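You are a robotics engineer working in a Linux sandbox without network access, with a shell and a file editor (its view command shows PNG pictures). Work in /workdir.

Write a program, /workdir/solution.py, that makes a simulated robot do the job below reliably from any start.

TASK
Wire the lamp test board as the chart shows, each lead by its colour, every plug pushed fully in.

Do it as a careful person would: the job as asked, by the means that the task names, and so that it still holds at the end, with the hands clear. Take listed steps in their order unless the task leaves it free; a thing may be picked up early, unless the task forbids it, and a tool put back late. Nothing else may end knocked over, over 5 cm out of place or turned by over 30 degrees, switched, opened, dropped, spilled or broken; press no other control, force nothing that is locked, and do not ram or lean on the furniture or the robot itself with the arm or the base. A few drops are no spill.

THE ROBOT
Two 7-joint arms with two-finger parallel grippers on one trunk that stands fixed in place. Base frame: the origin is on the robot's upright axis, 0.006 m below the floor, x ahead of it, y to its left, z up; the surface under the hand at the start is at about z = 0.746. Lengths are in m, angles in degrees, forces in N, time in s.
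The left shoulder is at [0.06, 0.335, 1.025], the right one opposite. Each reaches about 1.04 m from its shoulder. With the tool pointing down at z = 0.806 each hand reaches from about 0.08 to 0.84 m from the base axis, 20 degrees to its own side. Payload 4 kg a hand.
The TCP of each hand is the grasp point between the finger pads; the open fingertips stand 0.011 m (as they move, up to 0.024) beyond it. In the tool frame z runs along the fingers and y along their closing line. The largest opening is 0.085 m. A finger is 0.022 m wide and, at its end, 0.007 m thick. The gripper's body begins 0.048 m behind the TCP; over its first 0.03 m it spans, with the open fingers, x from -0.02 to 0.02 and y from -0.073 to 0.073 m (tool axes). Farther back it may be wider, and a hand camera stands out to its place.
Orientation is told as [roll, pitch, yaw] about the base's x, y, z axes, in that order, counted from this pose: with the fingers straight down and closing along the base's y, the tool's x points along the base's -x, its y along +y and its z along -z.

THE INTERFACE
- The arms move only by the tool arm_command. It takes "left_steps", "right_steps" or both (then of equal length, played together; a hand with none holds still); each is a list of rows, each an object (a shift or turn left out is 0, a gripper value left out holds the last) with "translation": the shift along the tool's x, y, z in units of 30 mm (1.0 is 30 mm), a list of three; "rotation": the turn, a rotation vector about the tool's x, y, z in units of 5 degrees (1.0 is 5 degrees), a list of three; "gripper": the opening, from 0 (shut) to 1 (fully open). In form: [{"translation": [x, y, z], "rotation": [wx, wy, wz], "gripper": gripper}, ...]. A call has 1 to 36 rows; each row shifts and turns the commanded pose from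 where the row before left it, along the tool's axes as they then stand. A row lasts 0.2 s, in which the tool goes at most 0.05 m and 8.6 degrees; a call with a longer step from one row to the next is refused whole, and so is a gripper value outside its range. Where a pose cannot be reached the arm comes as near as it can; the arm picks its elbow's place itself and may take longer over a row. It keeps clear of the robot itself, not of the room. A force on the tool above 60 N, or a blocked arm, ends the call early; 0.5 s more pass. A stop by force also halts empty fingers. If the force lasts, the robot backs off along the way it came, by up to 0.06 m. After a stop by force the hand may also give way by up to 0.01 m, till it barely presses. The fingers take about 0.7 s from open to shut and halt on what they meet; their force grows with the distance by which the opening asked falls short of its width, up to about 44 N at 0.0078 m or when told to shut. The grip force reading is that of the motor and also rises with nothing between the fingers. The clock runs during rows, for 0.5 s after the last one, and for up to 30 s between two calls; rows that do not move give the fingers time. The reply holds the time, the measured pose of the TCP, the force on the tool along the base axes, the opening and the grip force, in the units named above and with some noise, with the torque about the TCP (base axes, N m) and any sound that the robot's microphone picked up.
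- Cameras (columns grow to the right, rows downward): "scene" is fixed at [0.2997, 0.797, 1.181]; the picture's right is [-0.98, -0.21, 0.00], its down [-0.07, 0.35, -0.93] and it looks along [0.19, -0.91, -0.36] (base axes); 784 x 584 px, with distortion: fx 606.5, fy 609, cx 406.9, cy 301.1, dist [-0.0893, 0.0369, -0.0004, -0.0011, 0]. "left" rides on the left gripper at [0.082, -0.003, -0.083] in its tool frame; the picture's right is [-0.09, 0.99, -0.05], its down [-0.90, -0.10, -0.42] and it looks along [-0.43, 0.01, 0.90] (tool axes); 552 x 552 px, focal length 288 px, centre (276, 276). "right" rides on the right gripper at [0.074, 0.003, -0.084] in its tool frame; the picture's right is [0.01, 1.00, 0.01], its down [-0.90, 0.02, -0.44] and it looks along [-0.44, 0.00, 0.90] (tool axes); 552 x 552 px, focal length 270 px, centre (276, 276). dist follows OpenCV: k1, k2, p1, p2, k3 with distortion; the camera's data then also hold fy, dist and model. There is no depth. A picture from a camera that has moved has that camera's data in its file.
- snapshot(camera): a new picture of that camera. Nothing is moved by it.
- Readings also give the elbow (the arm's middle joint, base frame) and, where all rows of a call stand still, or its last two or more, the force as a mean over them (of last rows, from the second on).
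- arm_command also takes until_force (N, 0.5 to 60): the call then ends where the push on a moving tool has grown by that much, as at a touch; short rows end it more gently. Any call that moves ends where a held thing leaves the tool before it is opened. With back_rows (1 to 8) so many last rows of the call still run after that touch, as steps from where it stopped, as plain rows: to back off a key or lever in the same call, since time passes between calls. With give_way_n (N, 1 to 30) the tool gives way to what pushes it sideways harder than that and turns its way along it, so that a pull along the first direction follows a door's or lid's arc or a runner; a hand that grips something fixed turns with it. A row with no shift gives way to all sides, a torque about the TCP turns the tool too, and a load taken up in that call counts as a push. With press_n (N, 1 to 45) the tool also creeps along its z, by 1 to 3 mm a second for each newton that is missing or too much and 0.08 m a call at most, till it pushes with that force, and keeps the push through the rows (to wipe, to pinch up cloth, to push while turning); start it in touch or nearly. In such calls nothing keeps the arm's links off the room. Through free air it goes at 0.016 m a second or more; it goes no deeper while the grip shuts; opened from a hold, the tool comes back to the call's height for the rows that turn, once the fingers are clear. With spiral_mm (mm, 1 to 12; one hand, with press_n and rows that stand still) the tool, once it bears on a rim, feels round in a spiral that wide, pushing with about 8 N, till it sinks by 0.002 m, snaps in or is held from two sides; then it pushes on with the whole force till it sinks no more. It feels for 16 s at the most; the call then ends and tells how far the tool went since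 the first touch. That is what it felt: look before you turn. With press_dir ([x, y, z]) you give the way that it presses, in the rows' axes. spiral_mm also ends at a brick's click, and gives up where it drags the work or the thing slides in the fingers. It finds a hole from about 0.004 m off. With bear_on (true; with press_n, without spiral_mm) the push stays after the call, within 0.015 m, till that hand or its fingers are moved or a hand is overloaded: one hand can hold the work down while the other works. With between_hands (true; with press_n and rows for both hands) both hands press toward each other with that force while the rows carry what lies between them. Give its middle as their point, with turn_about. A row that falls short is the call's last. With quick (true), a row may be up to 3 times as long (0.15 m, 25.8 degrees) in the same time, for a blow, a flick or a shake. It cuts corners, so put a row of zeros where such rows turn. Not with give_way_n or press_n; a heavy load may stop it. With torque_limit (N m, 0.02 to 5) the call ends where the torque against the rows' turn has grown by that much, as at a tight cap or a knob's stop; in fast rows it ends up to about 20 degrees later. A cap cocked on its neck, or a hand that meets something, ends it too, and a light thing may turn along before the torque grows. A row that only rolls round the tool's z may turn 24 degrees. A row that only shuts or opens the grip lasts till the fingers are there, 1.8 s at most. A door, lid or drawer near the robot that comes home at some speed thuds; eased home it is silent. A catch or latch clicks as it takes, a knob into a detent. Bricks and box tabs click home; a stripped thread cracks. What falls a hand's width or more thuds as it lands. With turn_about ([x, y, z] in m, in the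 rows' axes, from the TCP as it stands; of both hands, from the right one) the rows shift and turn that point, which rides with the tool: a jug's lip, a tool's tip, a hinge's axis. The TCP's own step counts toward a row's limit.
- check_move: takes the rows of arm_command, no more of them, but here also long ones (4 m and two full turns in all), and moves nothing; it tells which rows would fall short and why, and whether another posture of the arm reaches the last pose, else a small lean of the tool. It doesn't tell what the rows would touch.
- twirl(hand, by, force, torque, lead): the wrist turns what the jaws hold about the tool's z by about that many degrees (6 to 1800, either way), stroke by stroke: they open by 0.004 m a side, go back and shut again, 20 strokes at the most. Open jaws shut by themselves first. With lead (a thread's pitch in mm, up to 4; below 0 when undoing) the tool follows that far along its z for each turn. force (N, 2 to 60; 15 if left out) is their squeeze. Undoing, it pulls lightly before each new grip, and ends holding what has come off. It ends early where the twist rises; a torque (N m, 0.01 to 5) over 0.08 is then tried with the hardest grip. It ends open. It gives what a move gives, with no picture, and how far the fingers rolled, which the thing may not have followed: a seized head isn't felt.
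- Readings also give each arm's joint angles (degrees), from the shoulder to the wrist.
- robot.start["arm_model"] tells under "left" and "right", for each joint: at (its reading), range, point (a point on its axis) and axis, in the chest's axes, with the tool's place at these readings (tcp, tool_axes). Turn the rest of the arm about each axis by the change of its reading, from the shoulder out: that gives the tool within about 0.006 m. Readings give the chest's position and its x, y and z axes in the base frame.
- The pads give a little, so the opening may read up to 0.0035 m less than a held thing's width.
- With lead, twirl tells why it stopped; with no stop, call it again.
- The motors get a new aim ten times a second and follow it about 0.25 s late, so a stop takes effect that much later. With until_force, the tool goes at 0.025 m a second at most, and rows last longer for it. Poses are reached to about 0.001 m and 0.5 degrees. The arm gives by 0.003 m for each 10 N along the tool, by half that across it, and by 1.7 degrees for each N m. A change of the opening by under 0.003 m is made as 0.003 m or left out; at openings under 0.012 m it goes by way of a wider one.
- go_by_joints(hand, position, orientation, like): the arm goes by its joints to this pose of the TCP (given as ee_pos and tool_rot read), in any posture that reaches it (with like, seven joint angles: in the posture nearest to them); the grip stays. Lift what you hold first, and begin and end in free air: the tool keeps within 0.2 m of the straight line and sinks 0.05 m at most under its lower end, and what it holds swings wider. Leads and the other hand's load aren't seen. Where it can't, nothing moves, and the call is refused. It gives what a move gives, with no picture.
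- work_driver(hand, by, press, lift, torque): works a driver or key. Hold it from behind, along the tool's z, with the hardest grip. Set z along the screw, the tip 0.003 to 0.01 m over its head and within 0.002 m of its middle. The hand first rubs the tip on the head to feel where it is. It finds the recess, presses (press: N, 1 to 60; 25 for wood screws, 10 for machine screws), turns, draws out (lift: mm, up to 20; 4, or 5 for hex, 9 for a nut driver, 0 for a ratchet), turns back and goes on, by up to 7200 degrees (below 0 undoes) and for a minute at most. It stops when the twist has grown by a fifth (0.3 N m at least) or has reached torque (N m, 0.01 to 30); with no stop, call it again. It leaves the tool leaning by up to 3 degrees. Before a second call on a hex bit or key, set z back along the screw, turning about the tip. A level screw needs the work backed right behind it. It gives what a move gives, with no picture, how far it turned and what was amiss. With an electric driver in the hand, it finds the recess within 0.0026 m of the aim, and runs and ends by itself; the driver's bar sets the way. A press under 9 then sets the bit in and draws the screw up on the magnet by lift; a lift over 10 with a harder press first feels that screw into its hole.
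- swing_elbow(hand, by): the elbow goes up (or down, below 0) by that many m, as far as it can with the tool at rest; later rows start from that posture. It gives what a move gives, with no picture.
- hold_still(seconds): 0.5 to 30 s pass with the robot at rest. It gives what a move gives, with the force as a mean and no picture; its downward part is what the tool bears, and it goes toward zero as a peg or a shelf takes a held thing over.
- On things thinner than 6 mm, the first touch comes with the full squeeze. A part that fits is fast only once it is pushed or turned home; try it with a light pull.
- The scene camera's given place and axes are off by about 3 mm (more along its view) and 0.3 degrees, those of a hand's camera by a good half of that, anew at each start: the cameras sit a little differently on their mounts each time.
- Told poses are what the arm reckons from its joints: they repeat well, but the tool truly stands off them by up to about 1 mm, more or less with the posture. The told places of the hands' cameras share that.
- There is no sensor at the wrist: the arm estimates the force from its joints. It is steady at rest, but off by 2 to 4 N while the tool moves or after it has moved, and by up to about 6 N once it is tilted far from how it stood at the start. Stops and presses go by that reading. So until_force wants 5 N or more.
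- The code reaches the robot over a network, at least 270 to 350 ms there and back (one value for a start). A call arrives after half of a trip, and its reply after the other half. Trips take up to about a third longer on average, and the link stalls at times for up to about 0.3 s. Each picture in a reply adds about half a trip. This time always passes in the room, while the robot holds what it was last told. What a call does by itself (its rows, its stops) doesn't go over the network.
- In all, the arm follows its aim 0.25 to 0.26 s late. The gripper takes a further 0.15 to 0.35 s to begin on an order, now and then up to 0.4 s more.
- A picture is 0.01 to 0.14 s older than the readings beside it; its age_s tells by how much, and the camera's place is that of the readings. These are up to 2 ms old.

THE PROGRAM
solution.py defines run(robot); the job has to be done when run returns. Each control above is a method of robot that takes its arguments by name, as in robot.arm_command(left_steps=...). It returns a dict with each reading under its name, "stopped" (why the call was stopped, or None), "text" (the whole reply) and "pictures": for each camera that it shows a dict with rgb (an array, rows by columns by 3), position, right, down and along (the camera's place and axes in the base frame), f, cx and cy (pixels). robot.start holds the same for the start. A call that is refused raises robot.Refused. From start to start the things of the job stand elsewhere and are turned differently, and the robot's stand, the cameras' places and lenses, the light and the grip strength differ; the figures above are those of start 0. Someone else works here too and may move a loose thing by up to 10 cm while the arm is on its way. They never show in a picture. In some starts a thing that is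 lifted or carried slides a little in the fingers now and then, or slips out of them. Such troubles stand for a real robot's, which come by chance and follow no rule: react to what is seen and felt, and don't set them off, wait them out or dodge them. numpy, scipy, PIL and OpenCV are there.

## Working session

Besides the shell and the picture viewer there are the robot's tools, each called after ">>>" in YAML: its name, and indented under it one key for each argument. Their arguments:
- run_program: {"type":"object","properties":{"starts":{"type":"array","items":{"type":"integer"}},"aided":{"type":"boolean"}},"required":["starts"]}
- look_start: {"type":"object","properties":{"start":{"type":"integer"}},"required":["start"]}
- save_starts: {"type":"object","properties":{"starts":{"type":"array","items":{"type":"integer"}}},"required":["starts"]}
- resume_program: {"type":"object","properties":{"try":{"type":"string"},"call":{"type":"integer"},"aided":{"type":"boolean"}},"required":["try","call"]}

Start 0 reads:
time_s: 0.0
left_ee_pos: [0.4407, 0.1321, 1.0645]
left_tool_rot: [0.0, 0.0, 0.0]
left_ft_force: [0.0, 0.0, 0.0]
left_moment: [0.0, 0.0, 0.0]
left_gripper_width: 0.0851
left_grip_force: 0.0
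left_joint angles: [4.0, 19.7, -33.4, 82.6, 10.8, 81.0, 142.5]
left_elbow: [0.198, 0.327, 1.4219]
right_ee_pos: [0.3891, -0.2445, 1.1444]
right_tool_rot: [0.1, 0.0, -0.1]
right_ft_force: [0.0, 0.0, 0.0]
right_moment: [0.0, 0.0, 0.0]
right_gripper_width: 0.0851
right_grip_force: 0.1
right_joint angles: [-47.5, 21.9, -89.7, 83.2, 22.0, 96.2, 140.2]
right_elbow: [0.1531, -0.4491, 1.4181]
chest position: [0.0001, 0.0001, 1.0248]
chest axes: [[1.0, -0.0004, 0.0], [0.0004, 1.0, 0.0], [0.0, 0.0, 1.0]]
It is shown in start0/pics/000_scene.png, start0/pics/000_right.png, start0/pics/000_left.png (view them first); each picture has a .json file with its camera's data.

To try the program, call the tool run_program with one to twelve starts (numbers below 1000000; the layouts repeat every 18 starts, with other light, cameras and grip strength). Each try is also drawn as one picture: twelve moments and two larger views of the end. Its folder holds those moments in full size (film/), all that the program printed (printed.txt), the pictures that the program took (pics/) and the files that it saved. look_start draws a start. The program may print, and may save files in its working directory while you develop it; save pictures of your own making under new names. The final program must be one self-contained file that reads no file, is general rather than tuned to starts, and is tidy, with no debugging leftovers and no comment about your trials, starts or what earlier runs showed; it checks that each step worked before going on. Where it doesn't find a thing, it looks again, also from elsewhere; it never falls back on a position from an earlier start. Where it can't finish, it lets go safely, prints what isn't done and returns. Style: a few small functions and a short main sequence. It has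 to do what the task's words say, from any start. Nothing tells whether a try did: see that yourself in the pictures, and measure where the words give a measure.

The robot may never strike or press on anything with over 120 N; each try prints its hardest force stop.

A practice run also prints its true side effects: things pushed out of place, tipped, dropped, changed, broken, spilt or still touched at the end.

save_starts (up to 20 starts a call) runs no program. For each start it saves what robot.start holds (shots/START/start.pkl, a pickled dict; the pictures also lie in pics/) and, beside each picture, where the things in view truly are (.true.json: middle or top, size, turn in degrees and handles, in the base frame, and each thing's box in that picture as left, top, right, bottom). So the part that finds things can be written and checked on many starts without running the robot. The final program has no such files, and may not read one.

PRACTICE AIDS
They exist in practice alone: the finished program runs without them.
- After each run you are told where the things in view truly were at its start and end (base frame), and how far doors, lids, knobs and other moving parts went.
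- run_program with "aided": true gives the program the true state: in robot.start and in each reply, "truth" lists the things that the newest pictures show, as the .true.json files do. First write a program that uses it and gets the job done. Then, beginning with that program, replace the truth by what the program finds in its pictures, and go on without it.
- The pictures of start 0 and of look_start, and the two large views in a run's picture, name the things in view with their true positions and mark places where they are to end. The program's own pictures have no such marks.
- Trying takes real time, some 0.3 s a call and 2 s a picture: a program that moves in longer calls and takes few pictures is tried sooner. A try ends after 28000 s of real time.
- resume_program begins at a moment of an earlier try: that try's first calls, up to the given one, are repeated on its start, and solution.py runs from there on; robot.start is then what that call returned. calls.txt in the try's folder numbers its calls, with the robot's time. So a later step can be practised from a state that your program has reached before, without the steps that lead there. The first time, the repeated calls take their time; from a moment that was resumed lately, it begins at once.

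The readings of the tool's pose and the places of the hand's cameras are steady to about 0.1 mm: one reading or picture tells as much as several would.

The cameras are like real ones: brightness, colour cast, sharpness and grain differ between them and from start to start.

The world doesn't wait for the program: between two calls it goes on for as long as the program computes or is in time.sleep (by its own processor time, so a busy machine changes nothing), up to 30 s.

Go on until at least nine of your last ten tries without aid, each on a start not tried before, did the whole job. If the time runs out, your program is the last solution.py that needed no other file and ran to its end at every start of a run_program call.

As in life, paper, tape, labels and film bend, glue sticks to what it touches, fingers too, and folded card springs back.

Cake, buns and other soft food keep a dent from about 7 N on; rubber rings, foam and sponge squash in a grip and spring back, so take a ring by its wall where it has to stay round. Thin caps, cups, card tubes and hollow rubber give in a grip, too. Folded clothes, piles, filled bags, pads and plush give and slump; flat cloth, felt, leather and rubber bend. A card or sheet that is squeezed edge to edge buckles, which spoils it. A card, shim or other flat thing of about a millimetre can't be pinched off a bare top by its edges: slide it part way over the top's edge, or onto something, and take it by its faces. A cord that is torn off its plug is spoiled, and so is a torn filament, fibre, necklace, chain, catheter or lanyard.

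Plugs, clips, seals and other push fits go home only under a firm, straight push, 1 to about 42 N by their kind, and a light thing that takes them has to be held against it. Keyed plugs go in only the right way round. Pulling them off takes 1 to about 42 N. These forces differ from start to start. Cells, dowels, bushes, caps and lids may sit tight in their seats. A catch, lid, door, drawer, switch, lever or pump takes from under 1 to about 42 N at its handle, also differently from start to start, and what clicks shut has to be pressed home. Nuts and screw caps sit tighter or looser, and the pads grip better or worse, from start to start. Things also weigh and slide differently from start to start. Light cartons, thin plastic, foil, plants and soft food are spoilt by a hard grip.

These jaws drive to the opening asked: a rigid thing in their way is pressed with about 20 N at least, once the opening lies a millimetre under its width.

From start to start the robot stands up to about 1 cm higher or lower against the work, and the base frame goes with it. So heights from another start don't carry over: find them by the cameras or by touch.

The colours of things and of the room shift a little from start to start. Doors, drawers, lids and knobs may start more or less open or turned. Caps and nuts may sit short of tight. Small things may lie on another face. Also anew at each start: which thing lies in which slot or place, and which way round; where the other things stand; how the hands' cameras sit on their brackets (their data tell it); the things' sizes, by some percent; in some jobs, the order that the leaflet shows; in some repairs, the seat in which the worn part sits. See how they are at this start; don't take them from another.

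```bash
cd /workdir; ls -laR . | head -50; cat start0/pics/*.json; nproc; free -g; python3 -c "import cv2, numpy, scipy; print(cv2.__version__, numpy.__version__, scipy.__version__)"
```

```text
.:
total 16
drwxr-xr-x  4 agent agent 4096 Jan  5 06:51 .
drwxr-xr-x 22 root  root  4096 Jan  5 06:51 ..
drwxr-xr-x  2 agent agent 4096 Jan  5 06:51 pics
drwxr-xr-x  3 agent agent 4096 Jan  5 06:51 start0

./pics:
total 8
drwxr-xr-x 2 agent agent 4096 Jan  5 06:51 .
drwxr-xr-x 4 agent agent 4096 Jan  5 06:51 ..

./start0:
total 12
drwxr-xr-x 3 agent agent 4096 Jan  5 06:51 .
drwxr-xr-x 4 agent agent 4096 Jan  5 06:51 ..
drwxr-xr-x 2 agent agent 4096 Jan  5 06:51 pics

./start0/pics:
total 1420
drwxr-xr-x 2 agent agent   4096 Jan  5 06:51 .
drwxr-xr-x 3 agent agent   4096 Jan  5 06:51 ..
-rw-r--r-- 1 agent agent    198 Jan  1  1970 000_left.json
-rw-r--r-- 1 agent agent 463028 Jan  1  1970 000_left.png
-rw-r--r-- 1 agent agent    200 Jan  1  1970 000_right.json
-rw-r--r-- 1 agent agent 385876 Jan  1  1970 000_right.png
-rw-r--r-- 1 agent agent    277 Jan  1  1970 000_scene.json
-rw-r--r-- 1 agent agent 577522 Jan  1  1970 000_scene.png
{"position": [0.3594, 0.1294, 1.1475], "right": [0.0916, 0.9945, 0.0517], "down": [0.9004, -0.1049, 0.4224], "along": [0.4254, 0.0078, -0.9049], "f": 288.2, "cx": 276.0, "cy": 276.0, "age_s": 0.022}{"position": [0.3148, -0.2411, 1.2281], "right": [-0.0111, 0.9999, -0.0092], "down": [0.8962, 0.014, 0.4434], "along": [0.4435, -0.0033, -0.8962], "f": 270.1, "cx": 276.0, "cy": 276.0, "age_s": 0.036}{"position": [0.2997, 0.797, 1.181], "right": [-0.9787, -0.2054, 0.0], "down": [-0.0738, 0.3517, -0.9332], "along": [0.1917, -0.9133, -0.3594], "f": 606.5, "cx": 406.9, "cy": 301.1, "fy": 609.0, "dist": [-0.0893, 0.0369, -0.0004, -0.0011, 0], "model": "radial",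 "age_s": 0.079}2
               total        used        free      shared  buff/cache   available
Mem:               3           0           3           0           0           3
Swap:              0           0           0
4.12.0 2.3.5 1.16.1
```

View /workdir/start0/pics/000_scene.png

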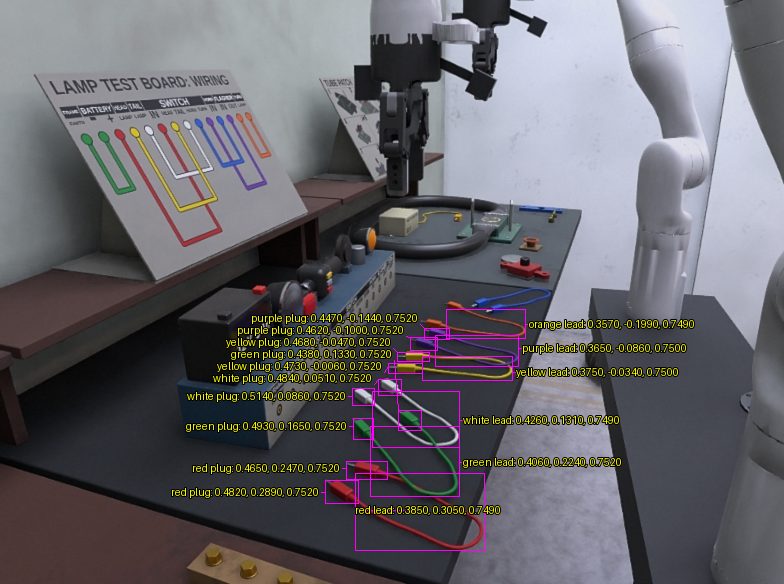

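View /workdir/start0/pics/000_right.png

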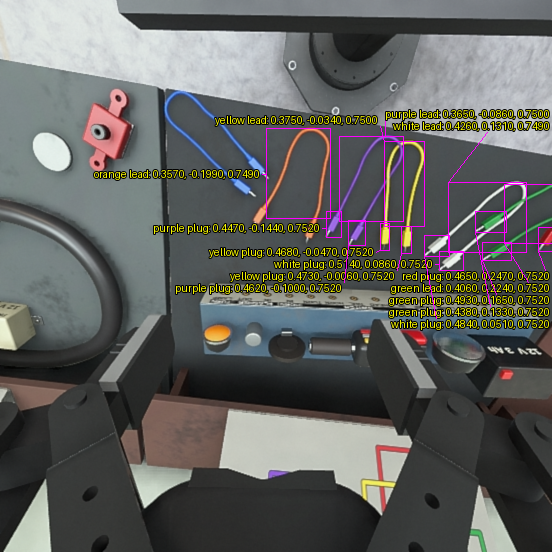

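View /workdir/start0/pics/000_left.png

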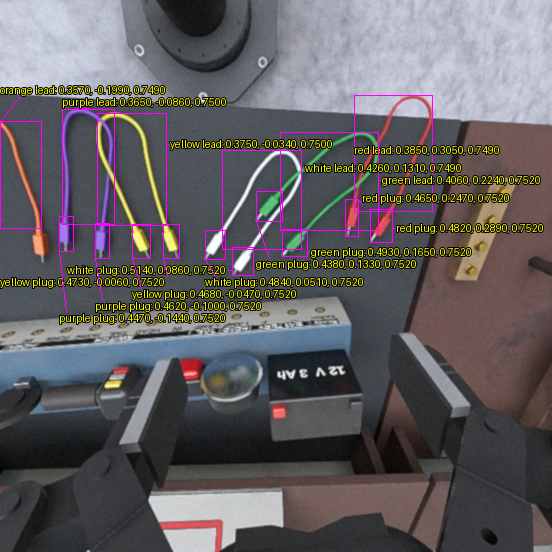

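>>> save_starts:
  starts: [0,1,2,3,4,5,6,7,8,9,10,11,12,13,14,15,16,17]

```text
shots/0: start.pkl, pics/000_scene.true.json, pics/000_right.true.json, pics/000_left.true.json
shots/1: start.pkl, pics/000_scene.true.json, pics/000_right.true.json, pics/000_left.true.json
shots/2: start.pkl, pics/000_scene.true.json, pics/000_right.true.json, pics/000_left.true.json
shots/3: start.pkl, pics/000_scene.true.json, pics/000_right.true.json, pics/000_left.true.json
shots/4: start.pkl, pics/000_scene.true.json, pics/000_right.true.json, pics/000_left.true.json
shots/5: start.pkl, pics/000_scene.true.json, pics/000_right.true.json, pics/000_left.true.json
shots/6: start.pkl, pics/000_scene.true.json, pics/000_right.true.json, pics/000_left.true.json
shots/7: start.pkl, pics/000_scene.true.json, pics/000_right.true.json, pics/000_left.true.json
shots/8: start.pkl, pics/000_scene.true.json, pics/000_right.true.json, pics/000_left.true.json
shots/9: start.pkl, pics/000_scene.true.json, pics/000_right.true.json, pics/000_left.true.json
shots/10: start.pkl, pics/000_scene.true.json, pics/000_right.true.json, pics/000_left.true.json
shots/11: start.pkl, pics/000_scene.true.json, pics/000_right.true.json, pics/000_left.true.json
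shots/12: start.pkl, pics/000_scene.true.json, pics/000_right.true.json, pics/000_left.true.json
shots/13: start.pkl, pics/000_scene.true.json, pics/000_right.true.json, pics/000_left.true.json
shots/14: start.pkl, pics/000_scene.true.json, pics/000_right.true.json, pics/000_left.true.json
shots/15: start.pkl, pics/000_scene.true.json, pics/000_right.true.json, pics/000_left.true.json
shots/16: start.pkl, pics/000_scene.true.json, pics/000_right.true.json, pics/000_left.true.json
shots/17: start.pkl, pics/000_scene.true.json, pics/000_right.true.json, pics/000_left.true.json
```

```bash
cd /workdir; ls -R shots/0; cat shots/0/pics/000_scene.true.json | head -c 6000; python3 -c "
import pickle
s=pickle.load(open('shots/0/start.pkl','rb'))
for k,v in s.items():
    if k=='pictures':
        for c,p in v.items(): print(c,{a:(b.shape if hasattr(b,'shape') else b) for a,b in p.items()})
    else: print(k,v)
"
```

```text
shots/0:
pics
start.pkl

shots/0/pics:
000_left.json
000_left.png
000_left.true.json
000_right.json
000_right.png
000_right.true.json
000_scene.json
000_scene.png
000_scene.true.json
{"time_s": 0.0, "things": [{"name": "red lead", "centre": [0.385, 0.305, 0.749], "corners": [[0.462, 0.301, 0.752], [0.341, 0.344, 0.748], [0.328, 0.307, 0.748], [0.442, 0.252, 0.752]], "top_z": 0.752, "box": [355, 473, 484, 550]}, {"name": "red plug", "centre": [0.482, 0.289, 0.752], "size": [0.012, 0.012, 0.051], "yaw": -120.0, "tilt": 90, "foot_top_z": [0.746, 0.758], "box": [325, 480, 358, 503]}, {"name": "red plug", "centre": [0.465, 0.247, 0.752], "size": [0.012, 0.012, 0.051], "yaw": -101.0, "tilt": 90, "foot_top_z": [0.746, 0.758], "box": [346, 461, 387, 479]}, {"name": "green lead", "centre": [0.406, 0.224, 0.752], "corners": [[0.477, 0.182, 0.752], [0.392, 0.277, 0.754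], [0.36, 0.26, 0.752], [0.422, 0.15, 0.753]], "top_z": 0.754, "box": [370, 426, 459, 496]}, {"name": "green plug", "centre": [0.493, 0.165, 0.752], "size": [0.012, 0.012, 0.051], "yaw": -137.0, "tilt": 90, "foot_top_z": [0.746, 0.758], "box": [353, 418, 373, 439]}, {"name": "green plug", "centre": [0.438, 0.133, 0.752], "size": [0.012, 0.012, 0.051], "yaw": -137.0, "tilt": 88, "foot_top_z": [0.745, 0.759], "box": [398, 410, 421, 430]}, {"name": "white lead", "centre": [0.426, 0.131, 0.749], "corners": [[0.496, 0.102, 0.752], [0.4, 0.179, 0.748], [0.372, 0.157, 0.748], [0.466, 0.066, 0.752]], "top_z": 0.752, "box": [372, 391, 459, 447]}, {"name": "white plug", "centre": [0.514, 0.086, 0.752], "size": [0.012, 0.012, 0.051], "yaw": -130.0, "tilt": 90, "foot_top_z": [0.746, 0.758], "box": [352, 388, 374, 405]}, {"name": "white plug", "centre": [0.484, 0.051, 0.752], "size": [0.012, 0.012, 0.051], "yaw": -130.0, "tilt": 90, "foot_top_z": [0.746, 0.758], "box": [378, 379, 401, 395]}, {"name": "yellow lead", "centre": [0.375, -0.034, 0.75], "corners": [[0.445, -0.05, 0.753], [0.45, -0.009, 0.752], [0.322, -0.017, 0.748], [0.319, -0.053, 0.748]], "top_z": 0.753, "box": [422, 356, 512, 380]}, {"name": "yellow plug", "centre": [0.473, -0.006, 0.752], "size": [0.012, 0.012, 0.051], "yaw": -84.0, "tilt": 90, "foot_top_z": [0.746, 0.758], "box": [388, 363, 422, 373]}, {"name": "yellow plug", "centre": [0.468, -0.047, 0.752], "size": [0.012, 0.012, 0.051], "yaw": -83.0, "tilt": 88, "foot_top_z": [0.745, 0.759], "box": [397, 352, 429, 361]}, {"name": "purple lead", "centre": [0.365, -0.086, 0.75], "corners": [[0.44, -0.091, 0.752], [0.325, -0.048, 0.752], [0.309, -0.083, 0.751], [0.425, -0.135, 0.752]], "top_z": 0.753, "box": [435, 335, 518, 366]}, {"name": "purple plug", "centre": [0.462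, -0.1, 0.752], "size": [0.012, 0.012, 0.051], "yaw": -113.0, "tilt": 90, "foot_top_z": [0.746, 0.758], "box": [410, 337, 437, 350]}, {"name": "purple plug", "centre": [0.447, -0.144, 0.752], "size": [0.012, 0.012, 0.051], "yaw": -112.0, "tilt": 90, "foot_top_z": [0.746, 0.758], "box": [424, 328, 449, 339]}, {"name": "orange lead", "centre": [0.357, -0.199, 0.749], "corners": [[0.437, -0.176, 0.752], [0.314, -0.167, 0.748], [0.301, -0.204, 0.748], [0.415, -0.262, 0.752]], "top_z": 0.752, "box": [446, 309, 525, 338]}]}stopped None
text time_s: 0.0
left_ee_pos: [0.4407, 0.1321, 1.0645]
left_tool_rot: [0.0, 0.0, 0.0]
left_ft_force: [0.0, 0.0, 0.0]
left_moment: [0.0, 0.0, 0.0]
left_gripper_width: 0.0851
left_grip_force: 0.0
left_joint angles: [4.0, 19.7, -33.4, 82.6, 10.8, 81.0, 142.5]
left_elbow: [0.198, 0.327, 1.4219]
right_ee_pos: [0.3891, -0.2445, 1.1444]
right_tool_rot: [0.1, 0.0, -0.1]
right_ft_force: [0.0, 0.0, 0.0]
right_moment: [0.0, 0.0, 0.0]
right_gripper_width: 0.0851
right_grip_force: 0.1
right_joint angles: [-47.5, 21.9, -89.7, 83.2, 22.0, 96.2, 140.2]
right_elbow: [0.1531, -0.4491, 1.4181]
chest position: [0.0001, 0.0001, 1.0248]
chest axes: [[1.0, -0.0004, 0.0], [0.0004, 1.0, 0.0], [0.0, 0.0, 1.0]]
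time_s 0.0
left_ee_pos [0.4407, 0.1321, 1.0645]
left_tool_rot [0.0, 0.0, 0.0]
left_ft_force [0.0, 0.0, 0.0]
left_moment [0.0, 0.0, 0.0]
left_gripper_width 0.0851
left_grip_force 0.0
left_joint angles [4.0, 19.7, -33.4, 82.6, 10.8, 81.0, 142.5]
left_elbow [0.198, 0.327, 1.4219]
right_ee_pos [0.3891, -0.2445, 1.1444]
right_tool_rot [0.1, 0.0, -0.1]
right_ft_force [0.0, 0.0, 0.0]
right_moment [0.0, 0.0, 0.0]
right_gripper_width 0.0851
right_grip_force 0.1
right_joint angles [-47.5, 21.9, -89.7, 83.2, 22.0, 96.2, 140.2]
right_elbow [0.1531, -0.4491, 1.4181]
chest position [0.0001, 0.0001, 1.0248]
chest axes [[1.0, -0.0004, 0.0], [0.0004, 1.0, 0.0], [0.0, 0.0, 1.0]]
scene {'position': (3,), 'right': (3,), 'down': (3,), 'along': (3,), 'f': 606.5, 'cx': 406.9, 'cy': 301.1, 'fy': 609.0, 'dist': (5,), 'model': 'radial', 'age_s': 0.079, 'rgb': (584, 784, 3)}
right {'position': (3,), 'right': (3,), 'down': (3,), 'along': (3,), 'f': 270.1, 'cx': 276.0, 'cy': 276.0, 'age_s': 0.036, 'rgb': (552, 552, 3)}
left {'position': (3,), 'right': (3,), 'down': (3,), 'along': (3,), 'f': 288.2, 'cx': 276.0, 'cy': 276.0, 'age_s': 0.022, 'rgb': (552, 552, 3)}
arm_model {'left': {'at': [3.97, 19.66, -33.38, 82.6, 10.79, 80.95, 142.47], 'range': [[-175.0, 175.0], [-126.0, 126.0], [-175.0, 175.0], [2.0, 145.0], [-175.0, 175.0], [-117.0, 117.0], [-175.0, 175.0]], 'point': [[0.06, 0.33, -0.1284], [0.0604, 0.3354, 0.0], [0.1314, 0.3368, 0.1981], [0.1983, 0.3268, 0.3974], [0.358, 0.1964, 0.3658], [0.4408, 0.1326, 0.3492], [0.4407, 0.1324, 0.1817]], 'axis': [[0.0, 0.0, -1.0], [0.0693, 0.9976, 0.0], [0.3356, -0.0233, 0.9417], [0.5748, 0.7971, -0.1851], [0.7834, -0.6014, -0.1572], [0.6089, 0.7933, -0.0002], [-0.0001, -0.0002, -1.0]], 'slides': [False, False, False, False, False, False, False], 'tcp': [0.4407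, 0.1324, 0.0397], 'tool_axes': [[-1.0, -0.0004, 0.0001], [-0.0004, 1.0, -0.0002], [-0.0001, -0.0002, -1.0]]}, 'right': {'at': [-47.47, 21.87, -89.73, 83.22, 21.95, 96.17, 140.21], 'range': [[-175.0, 175.0], [-126.0, 126.0], [-175.0, 175.0], [2.0, 145.0], [-175.0, 175.0], [-117.0, 117.0], [-175.0, 175.0]], 'point': [[0.06, -0.33, -0.1284], [0.056, -0.3336, 0.0], [0.1043, -0.3957, 0.1952], [0.1533, -0.4491, 0.3929], [0.3087, -0.3122, 0.4177], [0.3895, -0.2447, 0.4291], [0.3894, -0.2444, 0.2617]], 'axis': [[0.0, 0.0, 1.0], [0.7369, 0.676, 0.0], [-0.2518, 0.2745, -0.928], [-0.6238, 0.6871, 0.3725], [-0.7645, -0.6356, -0.1078], [-0.6394, 0.7689, 0.0009], [0.0003, -0.0009, 1.0]], 'slides': [False, False, False, False, False, False, False], 'tcp': [0.3893, -0.2443, 0.1196], 'tool_axes': [[-1.0, 0.0008, 0.0003], [0.0008, 1.0, 0.0009], [-0.0003, 0.0009, -1.0]]}}
```

```bash
cd /workdir; mkdir -p v; cat > mont.py <<'E'
import sys, cv2, numpy as np
def mont(files,out,cols=3,scale=1.0):
    ims=[cv2.imread(f) if isinstance(f,str) else f for f in files]
    ims=[cv2.resize(i,None,fx=scale,fy=scale,interpolation=cv2.INTER_AREA if scale<1 else cv2.INTER_CUBIC) for i in ims]
    h=max(i.shape[0] for i in ims); w=max(i.shape[1] for i in ims)
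    rows=(len(ims)+cols-1)//cols
    M=np.zeros((rows*h,cols*w,3),np.uint8)
    for k,i in enumerate(ims):
        M[k//cols*h:k//cols*h+i.shape[0],k%cols*w:k%cols*w+i.shape[1]]=i
    cv2.imwrite(out,M)
if __name__=='__main__':
    mont(sys.argv[4:],sys.argv[1],int(sys.argv[2]),float(sys.argv[3]))
E
python3 mont.py v/a.png 3 0.8 shots/{0,1,2,3,4,5,6,7,8}/pics/000_scene.png; python3 mont.py v/b.png 3 0.8 shots/{9,10,11,12,13,14,15,16,17}/pics/000_scene.png
```

```text
(no output)
```

View /workdir/v/a.png

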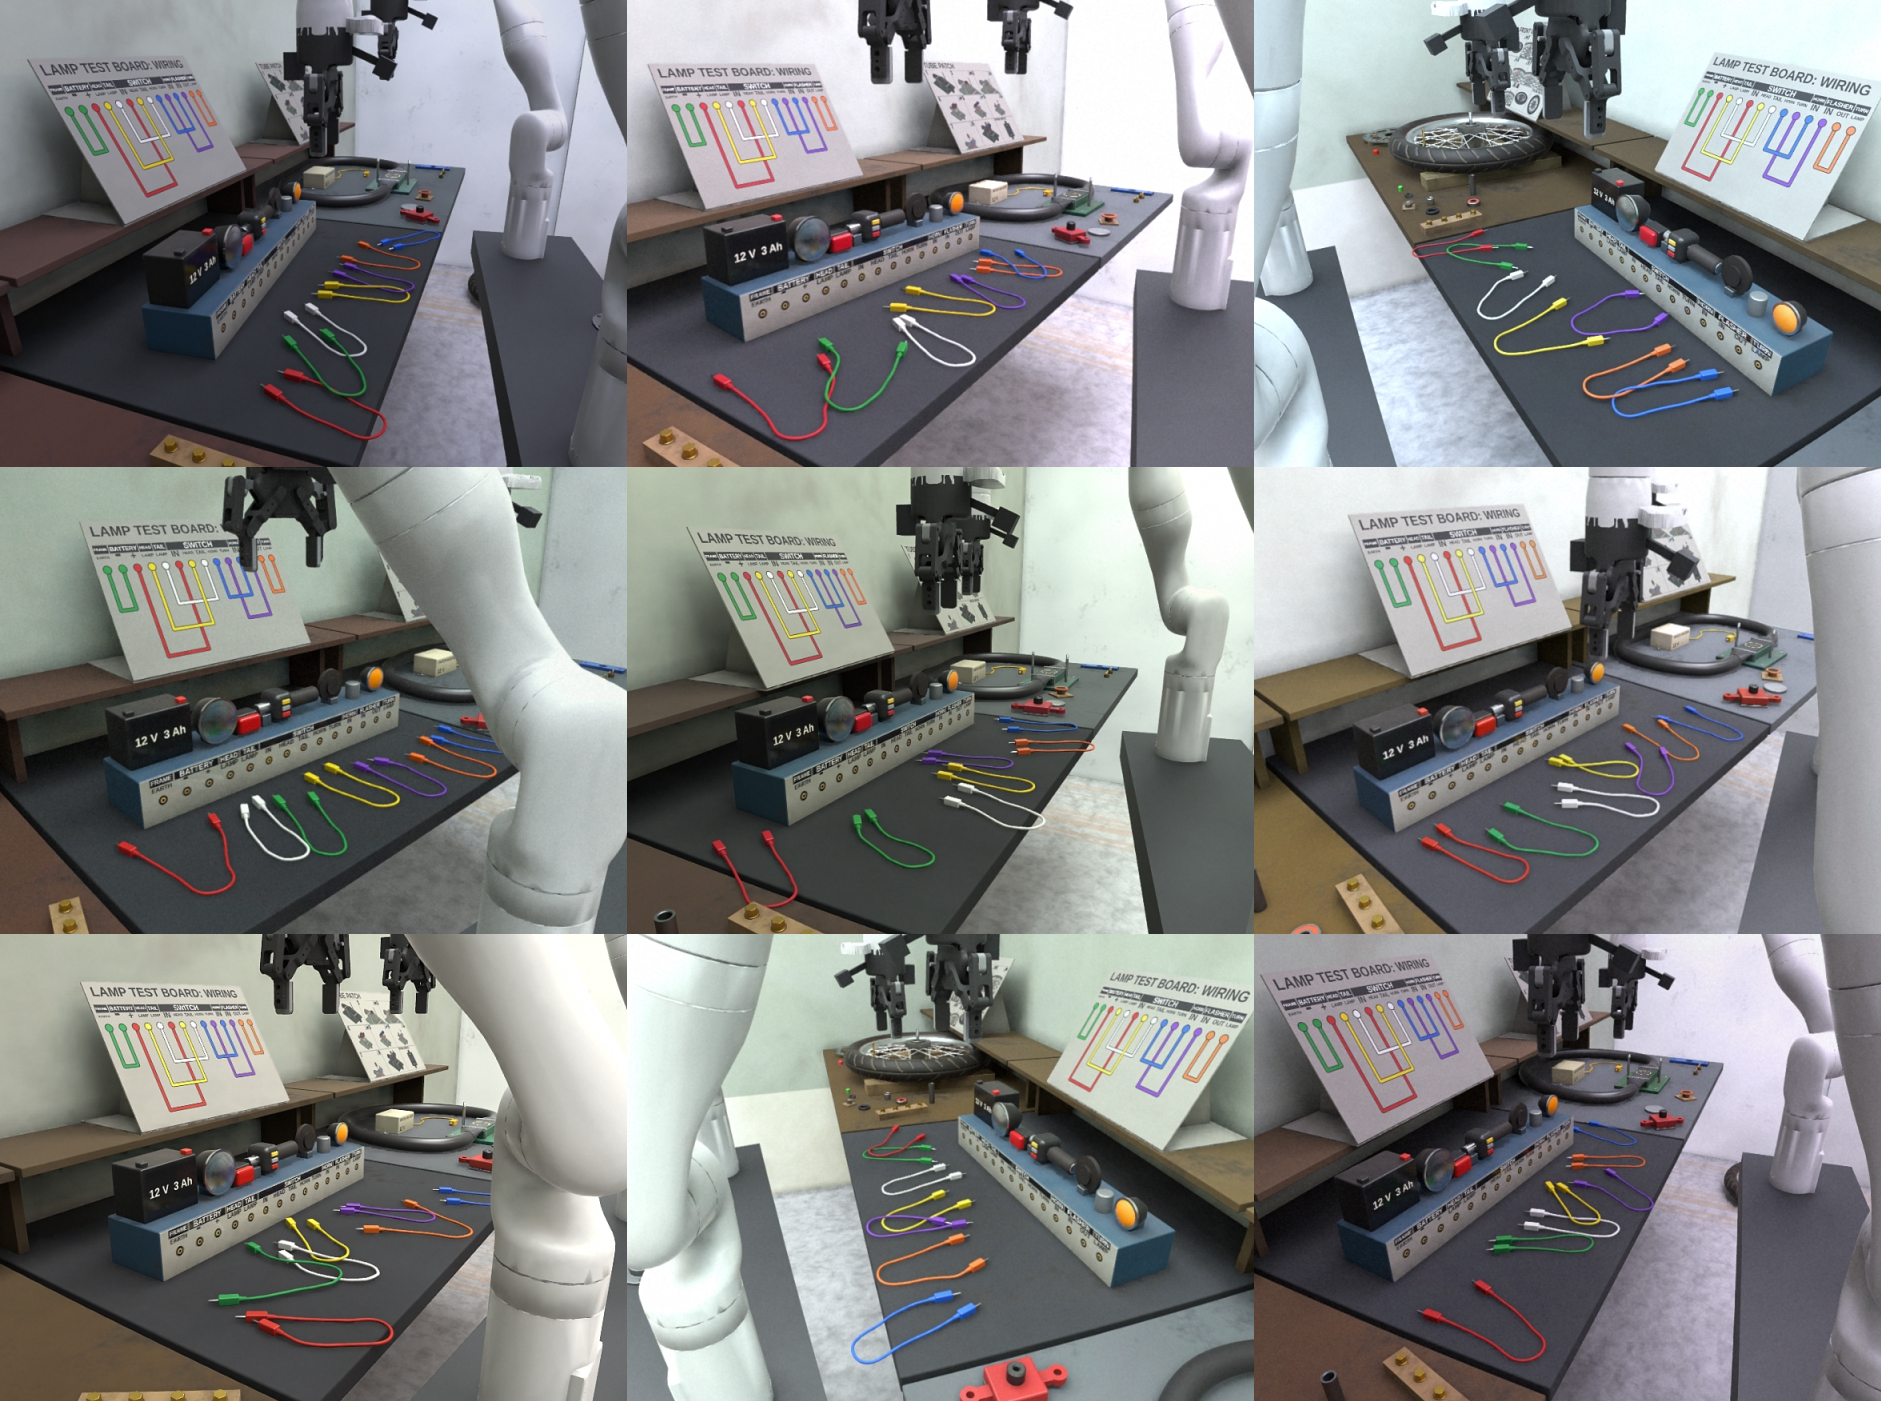

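View /workdir/v/b.png

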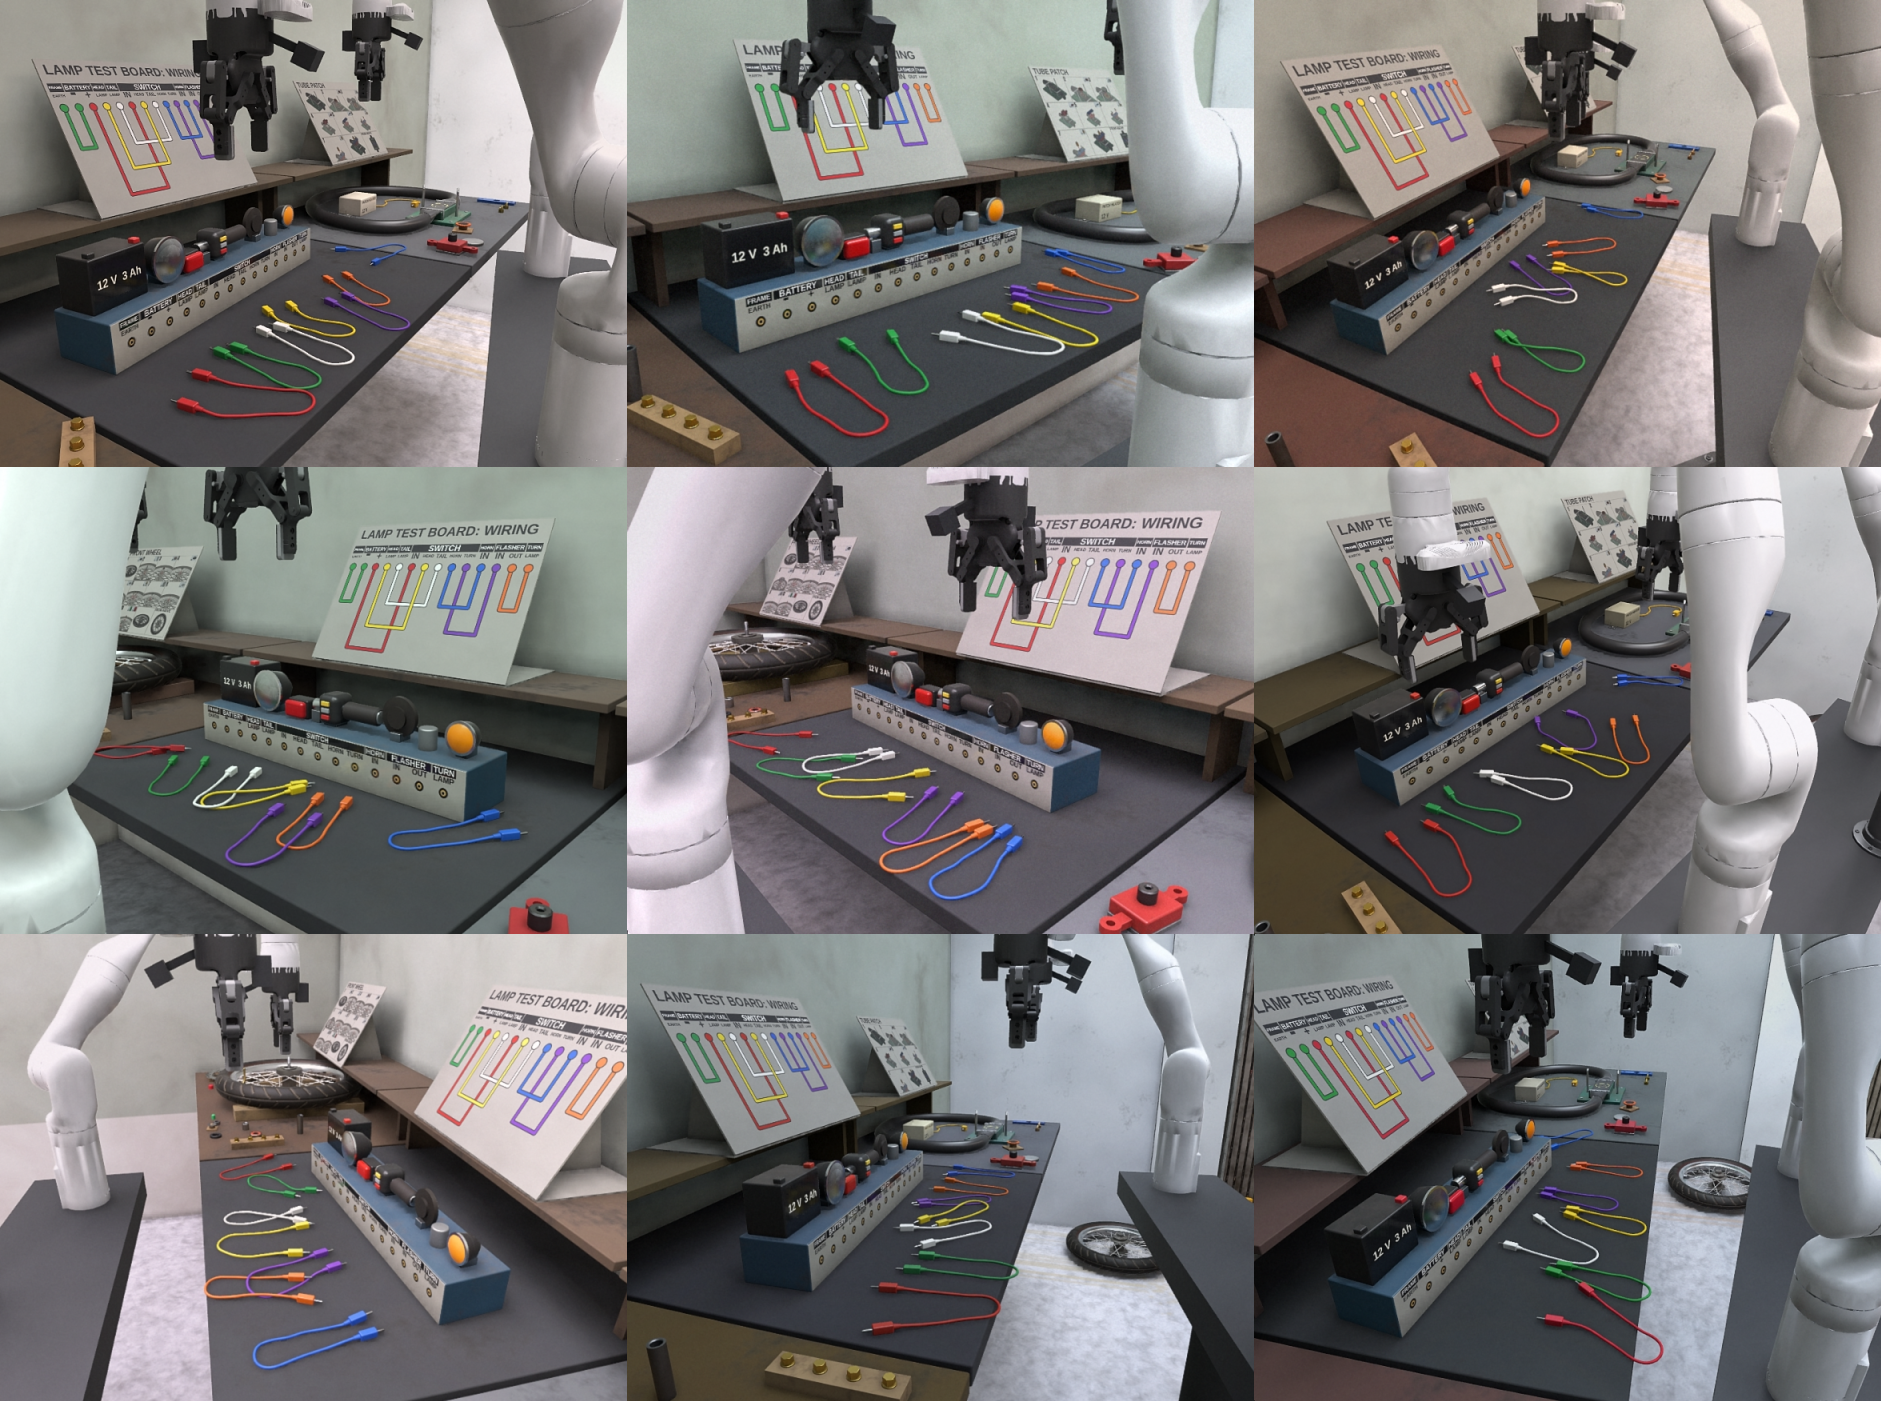

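```bash
cd /workdir; python3 -c "
import cv2
from mont import mont
a=cv2.imread('shots/10/pics/000_scene.png')[230:560,70:650]
cv2.imwrite('v/a.png',cv2.resize(a,None,fx=3,fy=3,interpolation=cv2.INTER_CUBIC))
"
python3 mont.py v/b.png 4 0.85 shots/{1,2,4,5,6,7,11,12,13,14,15,17}/pics/000_left.png
python3 - <<'E'
import json,glob,pickle
names=set()
for s in range(18):
    T={}
    for f in glob.glob(f'/workdir/shots/{s}/pics/*.true.json'):
        for t in json.load(open(f))['things']:
            names.add(t['name'])
            if 'plug' not in t['name'] and 'lead' not in t['name']: print(s,t)
    st=pickle.load(open(f'/workdir/shots/{s}/start.pkl','rb'))
    print(s,st['left_ee_pos'],st['left_tool_rot'],st['right_ee_pos'],st['right_tool_rot'],st['chest position'],st['pictures']['left']['f'],st['pictures']['right']['f'],list(st['pictures']['left'].keys()))
print(names)
E
```

```text
0 [0.4407, 0.1321, 1.0645] [0.0, 0.0, 0.0] [0.3891, -0.2445, 1.1444] [0.1, 0.0, -0.1] [0.0001, 0.0001, 1.0248] 288.2 270.1 ['position', 'right', 'down', 'along', 'f', 'cx', 'cy', 'age_s', 'rgb']
1 [0.4522, 0.0814, 1.1244] [0.0, 0.0, -0.1] [0.4086, -0.359, 1.1368] [0.1, -0.2, 0.1] [-0.0001, -0.0, 1.0248] 269.4 269.2 ['position', 'right', 'down', 'along', 'f', 'cx', 'cy', 'age_s', 'rgb']
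2 [0.4397, 0.1351, 1.0953] [-0.1, 0.0, 0.0] [0.4091, -0.21, 1.1463] [0.1, -0.1, -0.1] [-0.0, -0.0001, 1.0247] 281.6 310.3 ['position', 'right', 'down', 'along', 'f', 'cx', 'cy', 'age_s', 'rgb']
3 [0.4347, 0.3256, 1.1267] [0.1, -0.1, -0.1] [0.4515, -0.0872, 1.0779] [0.0, 0.1, 0.1] [0.0001, -0.0001, 1.0248] 307.8 261.1 ['position', 'right', 'down', 'along', 'f', 'cx', 'cy', 'age_s', 'rgb']
4 [0.4474, 0.1049, 1.0662] [0.0, 0.0, 0.0] [0.5045, -0.3792, 1.0585] [-0.1, 0.0, 0.2] [-0.0, -0.0001, 1.0248] 314.8 263.6 ['position', 'right', 'down', 'along', 'f', 'cx', 'cy', 'age_s', 'rgb']
5 [0.3743, 0.0366, 1.0476] [0.0, 0.0, 0.0] [0.5084, -0.4127, 1.0693] [0.0, -0.1, 0.2] [0.0001, 0.0, 1.0249] 271.7 280.0 ['position', 'right', 'down', 'along', 'f', 'cx', 'cy', 'age_s', 'rgb']
6 [0.4022, 0.2217, 1.1129] [0.0, 0.0, 0.0] [0.4454, -0.1145, 1.1101] [0.0, 0.0, 0.0] [0.0001, -0.0001, 1.0249] 296.5 281.8 ['position', 'right', 'down', 'along', 'f', 'cx', 'cy', 'age_s', 'rgb']
7 [0.435, 0.1503, 1.0601] [0.1, 0.0, 0.1] [0.4173, -0.1915, 1.118] [0.0, 0.0, 0.0] [-0.0001, 0.0, 1.0248] 294.2 255.7 ['position', 'right', 'down', 'along', 'f', 'cx', 'cy', 'age_s', 'rgb']
8 [0.4424, 0.1243, 1.1239] [0.0, 0.0, 0.0] [0.4472, -0.3089, 1.054] [0.0, -0.1, -0.1] [0.0002, -0.0001, 1.0247] 257.4 306.1 ['position', 'right', 'down', 'along', 'f', 'cx', 'cy', 'age_s', 'rgb']
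9 [0.4605, 0.2887, 1.051] [0.0, -0.1, 0.1] [0.4239, -0.1774, 1.1072] [0.0, 0.0, 0.0] [0.0, 0.0001, 1.0248] 285.3 270.5 ['position', 'right', 'down', 'along', 'f', 'cx', 'cy', 'age_s', 'rgb']
10 [0.5044, 0.373, 1.0424] [0.1, -0.1, 0.0] [0.3739, -0.0368, 1.1113] [0.1, 0.0, 0.2] [0.0, -0.0, 1.0248] 282.7 267.0 ['position', 'right', 'down', 'along', 'f', 'cx', 'cy', 'age_s', 'rgb']
11 [0.4349, 0.1492, 1.1103] [0.0, -0.1, -0.1] [0.5031, -0.2038, 1.0472] [0.0, 0.1, 0.0] [0.0, 0.0, 1.0249] 254.2 311.0 ['position', 'right', 'down', 'along', 'f', 'cx', 'cy', 'age_s', 'rgb']
12 [0.4357, 0.145, 1.1189] [0.0, 0.1, 0.1] [0.4344, -0.1513, 1.1071] [0.0, 0.0, 0.0] [0.0, -0.0001, 1.0246] 275.9 262.7 ['position', 'right', 'down', 'along', 'f', 'cx', 'cy', 'age_s', 'rgb']
13 [0.4385, 0.1395, 1.1007] [-0.2, 0.0, -0.1] [0.4699, -0.2736, 1.0488] [0.0, -0.1, -0.1] [0.0001, -0.0, 1.0248] 288.1 284.1 ['position', 'right', 'down', 'along', 'f', 'cx', 'cy', 'age_s', 'rgb']
14 [0.4555, 0.4308, 1.029] [0.0, 0.0, 0.0] [0.453, -0.0768, 1.0258] [0.0, 0.0, 0.0] [-0.0, 0.0001, 1.0247] 296.8 285.7 ['position', 'right', 'down', 'along', 'f', 'cx', 'cy', 'age_s', 'rgb']
15 [0.4918, 0.3297, 1.0563] [0.0, 0.0, 0.0] [0.375, -0.0264, 1.1037] [0.0, 0.1, 0.0] [0.0001, 0.0001, 1.0248] 288.2 257.9 ['position', 'right', 'down', 'along', 'f', 'cx', 'cy', 'age_s', 'rgb']
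16 [0.4423, 0.1254, 1.0905] [0.0, 0.0, 0.0] [0.4197, -0.188, 1.0961] [0.0, 0.0, 0.0] [0.0001, -0.0, 1.0249] 259.1 261.9 ['position', 'right', 'down', 'along', 'f', 'cx', 'cy', 'age_s', 'rgb']
17 [0.4496, 0.3053, 1.1119] [0.0, 0.0, 0.1] [0.4338, -0.1523, 1.0761] [0.1, 0.0, 0.0] [-0.0001, -0.0, 1.0247] 293.7 277.4 ['position', 'right', 'down', 'along', 'f', 'cx', 'cy', 'age_s', 'rgb']
{'green lead', 'purple lead', 'yellow plug', 'green plug', 'white lead', 'red lead', 'orange lead', 'white plug', 'purple plug', 'yellow lead', 'red plug'}
```

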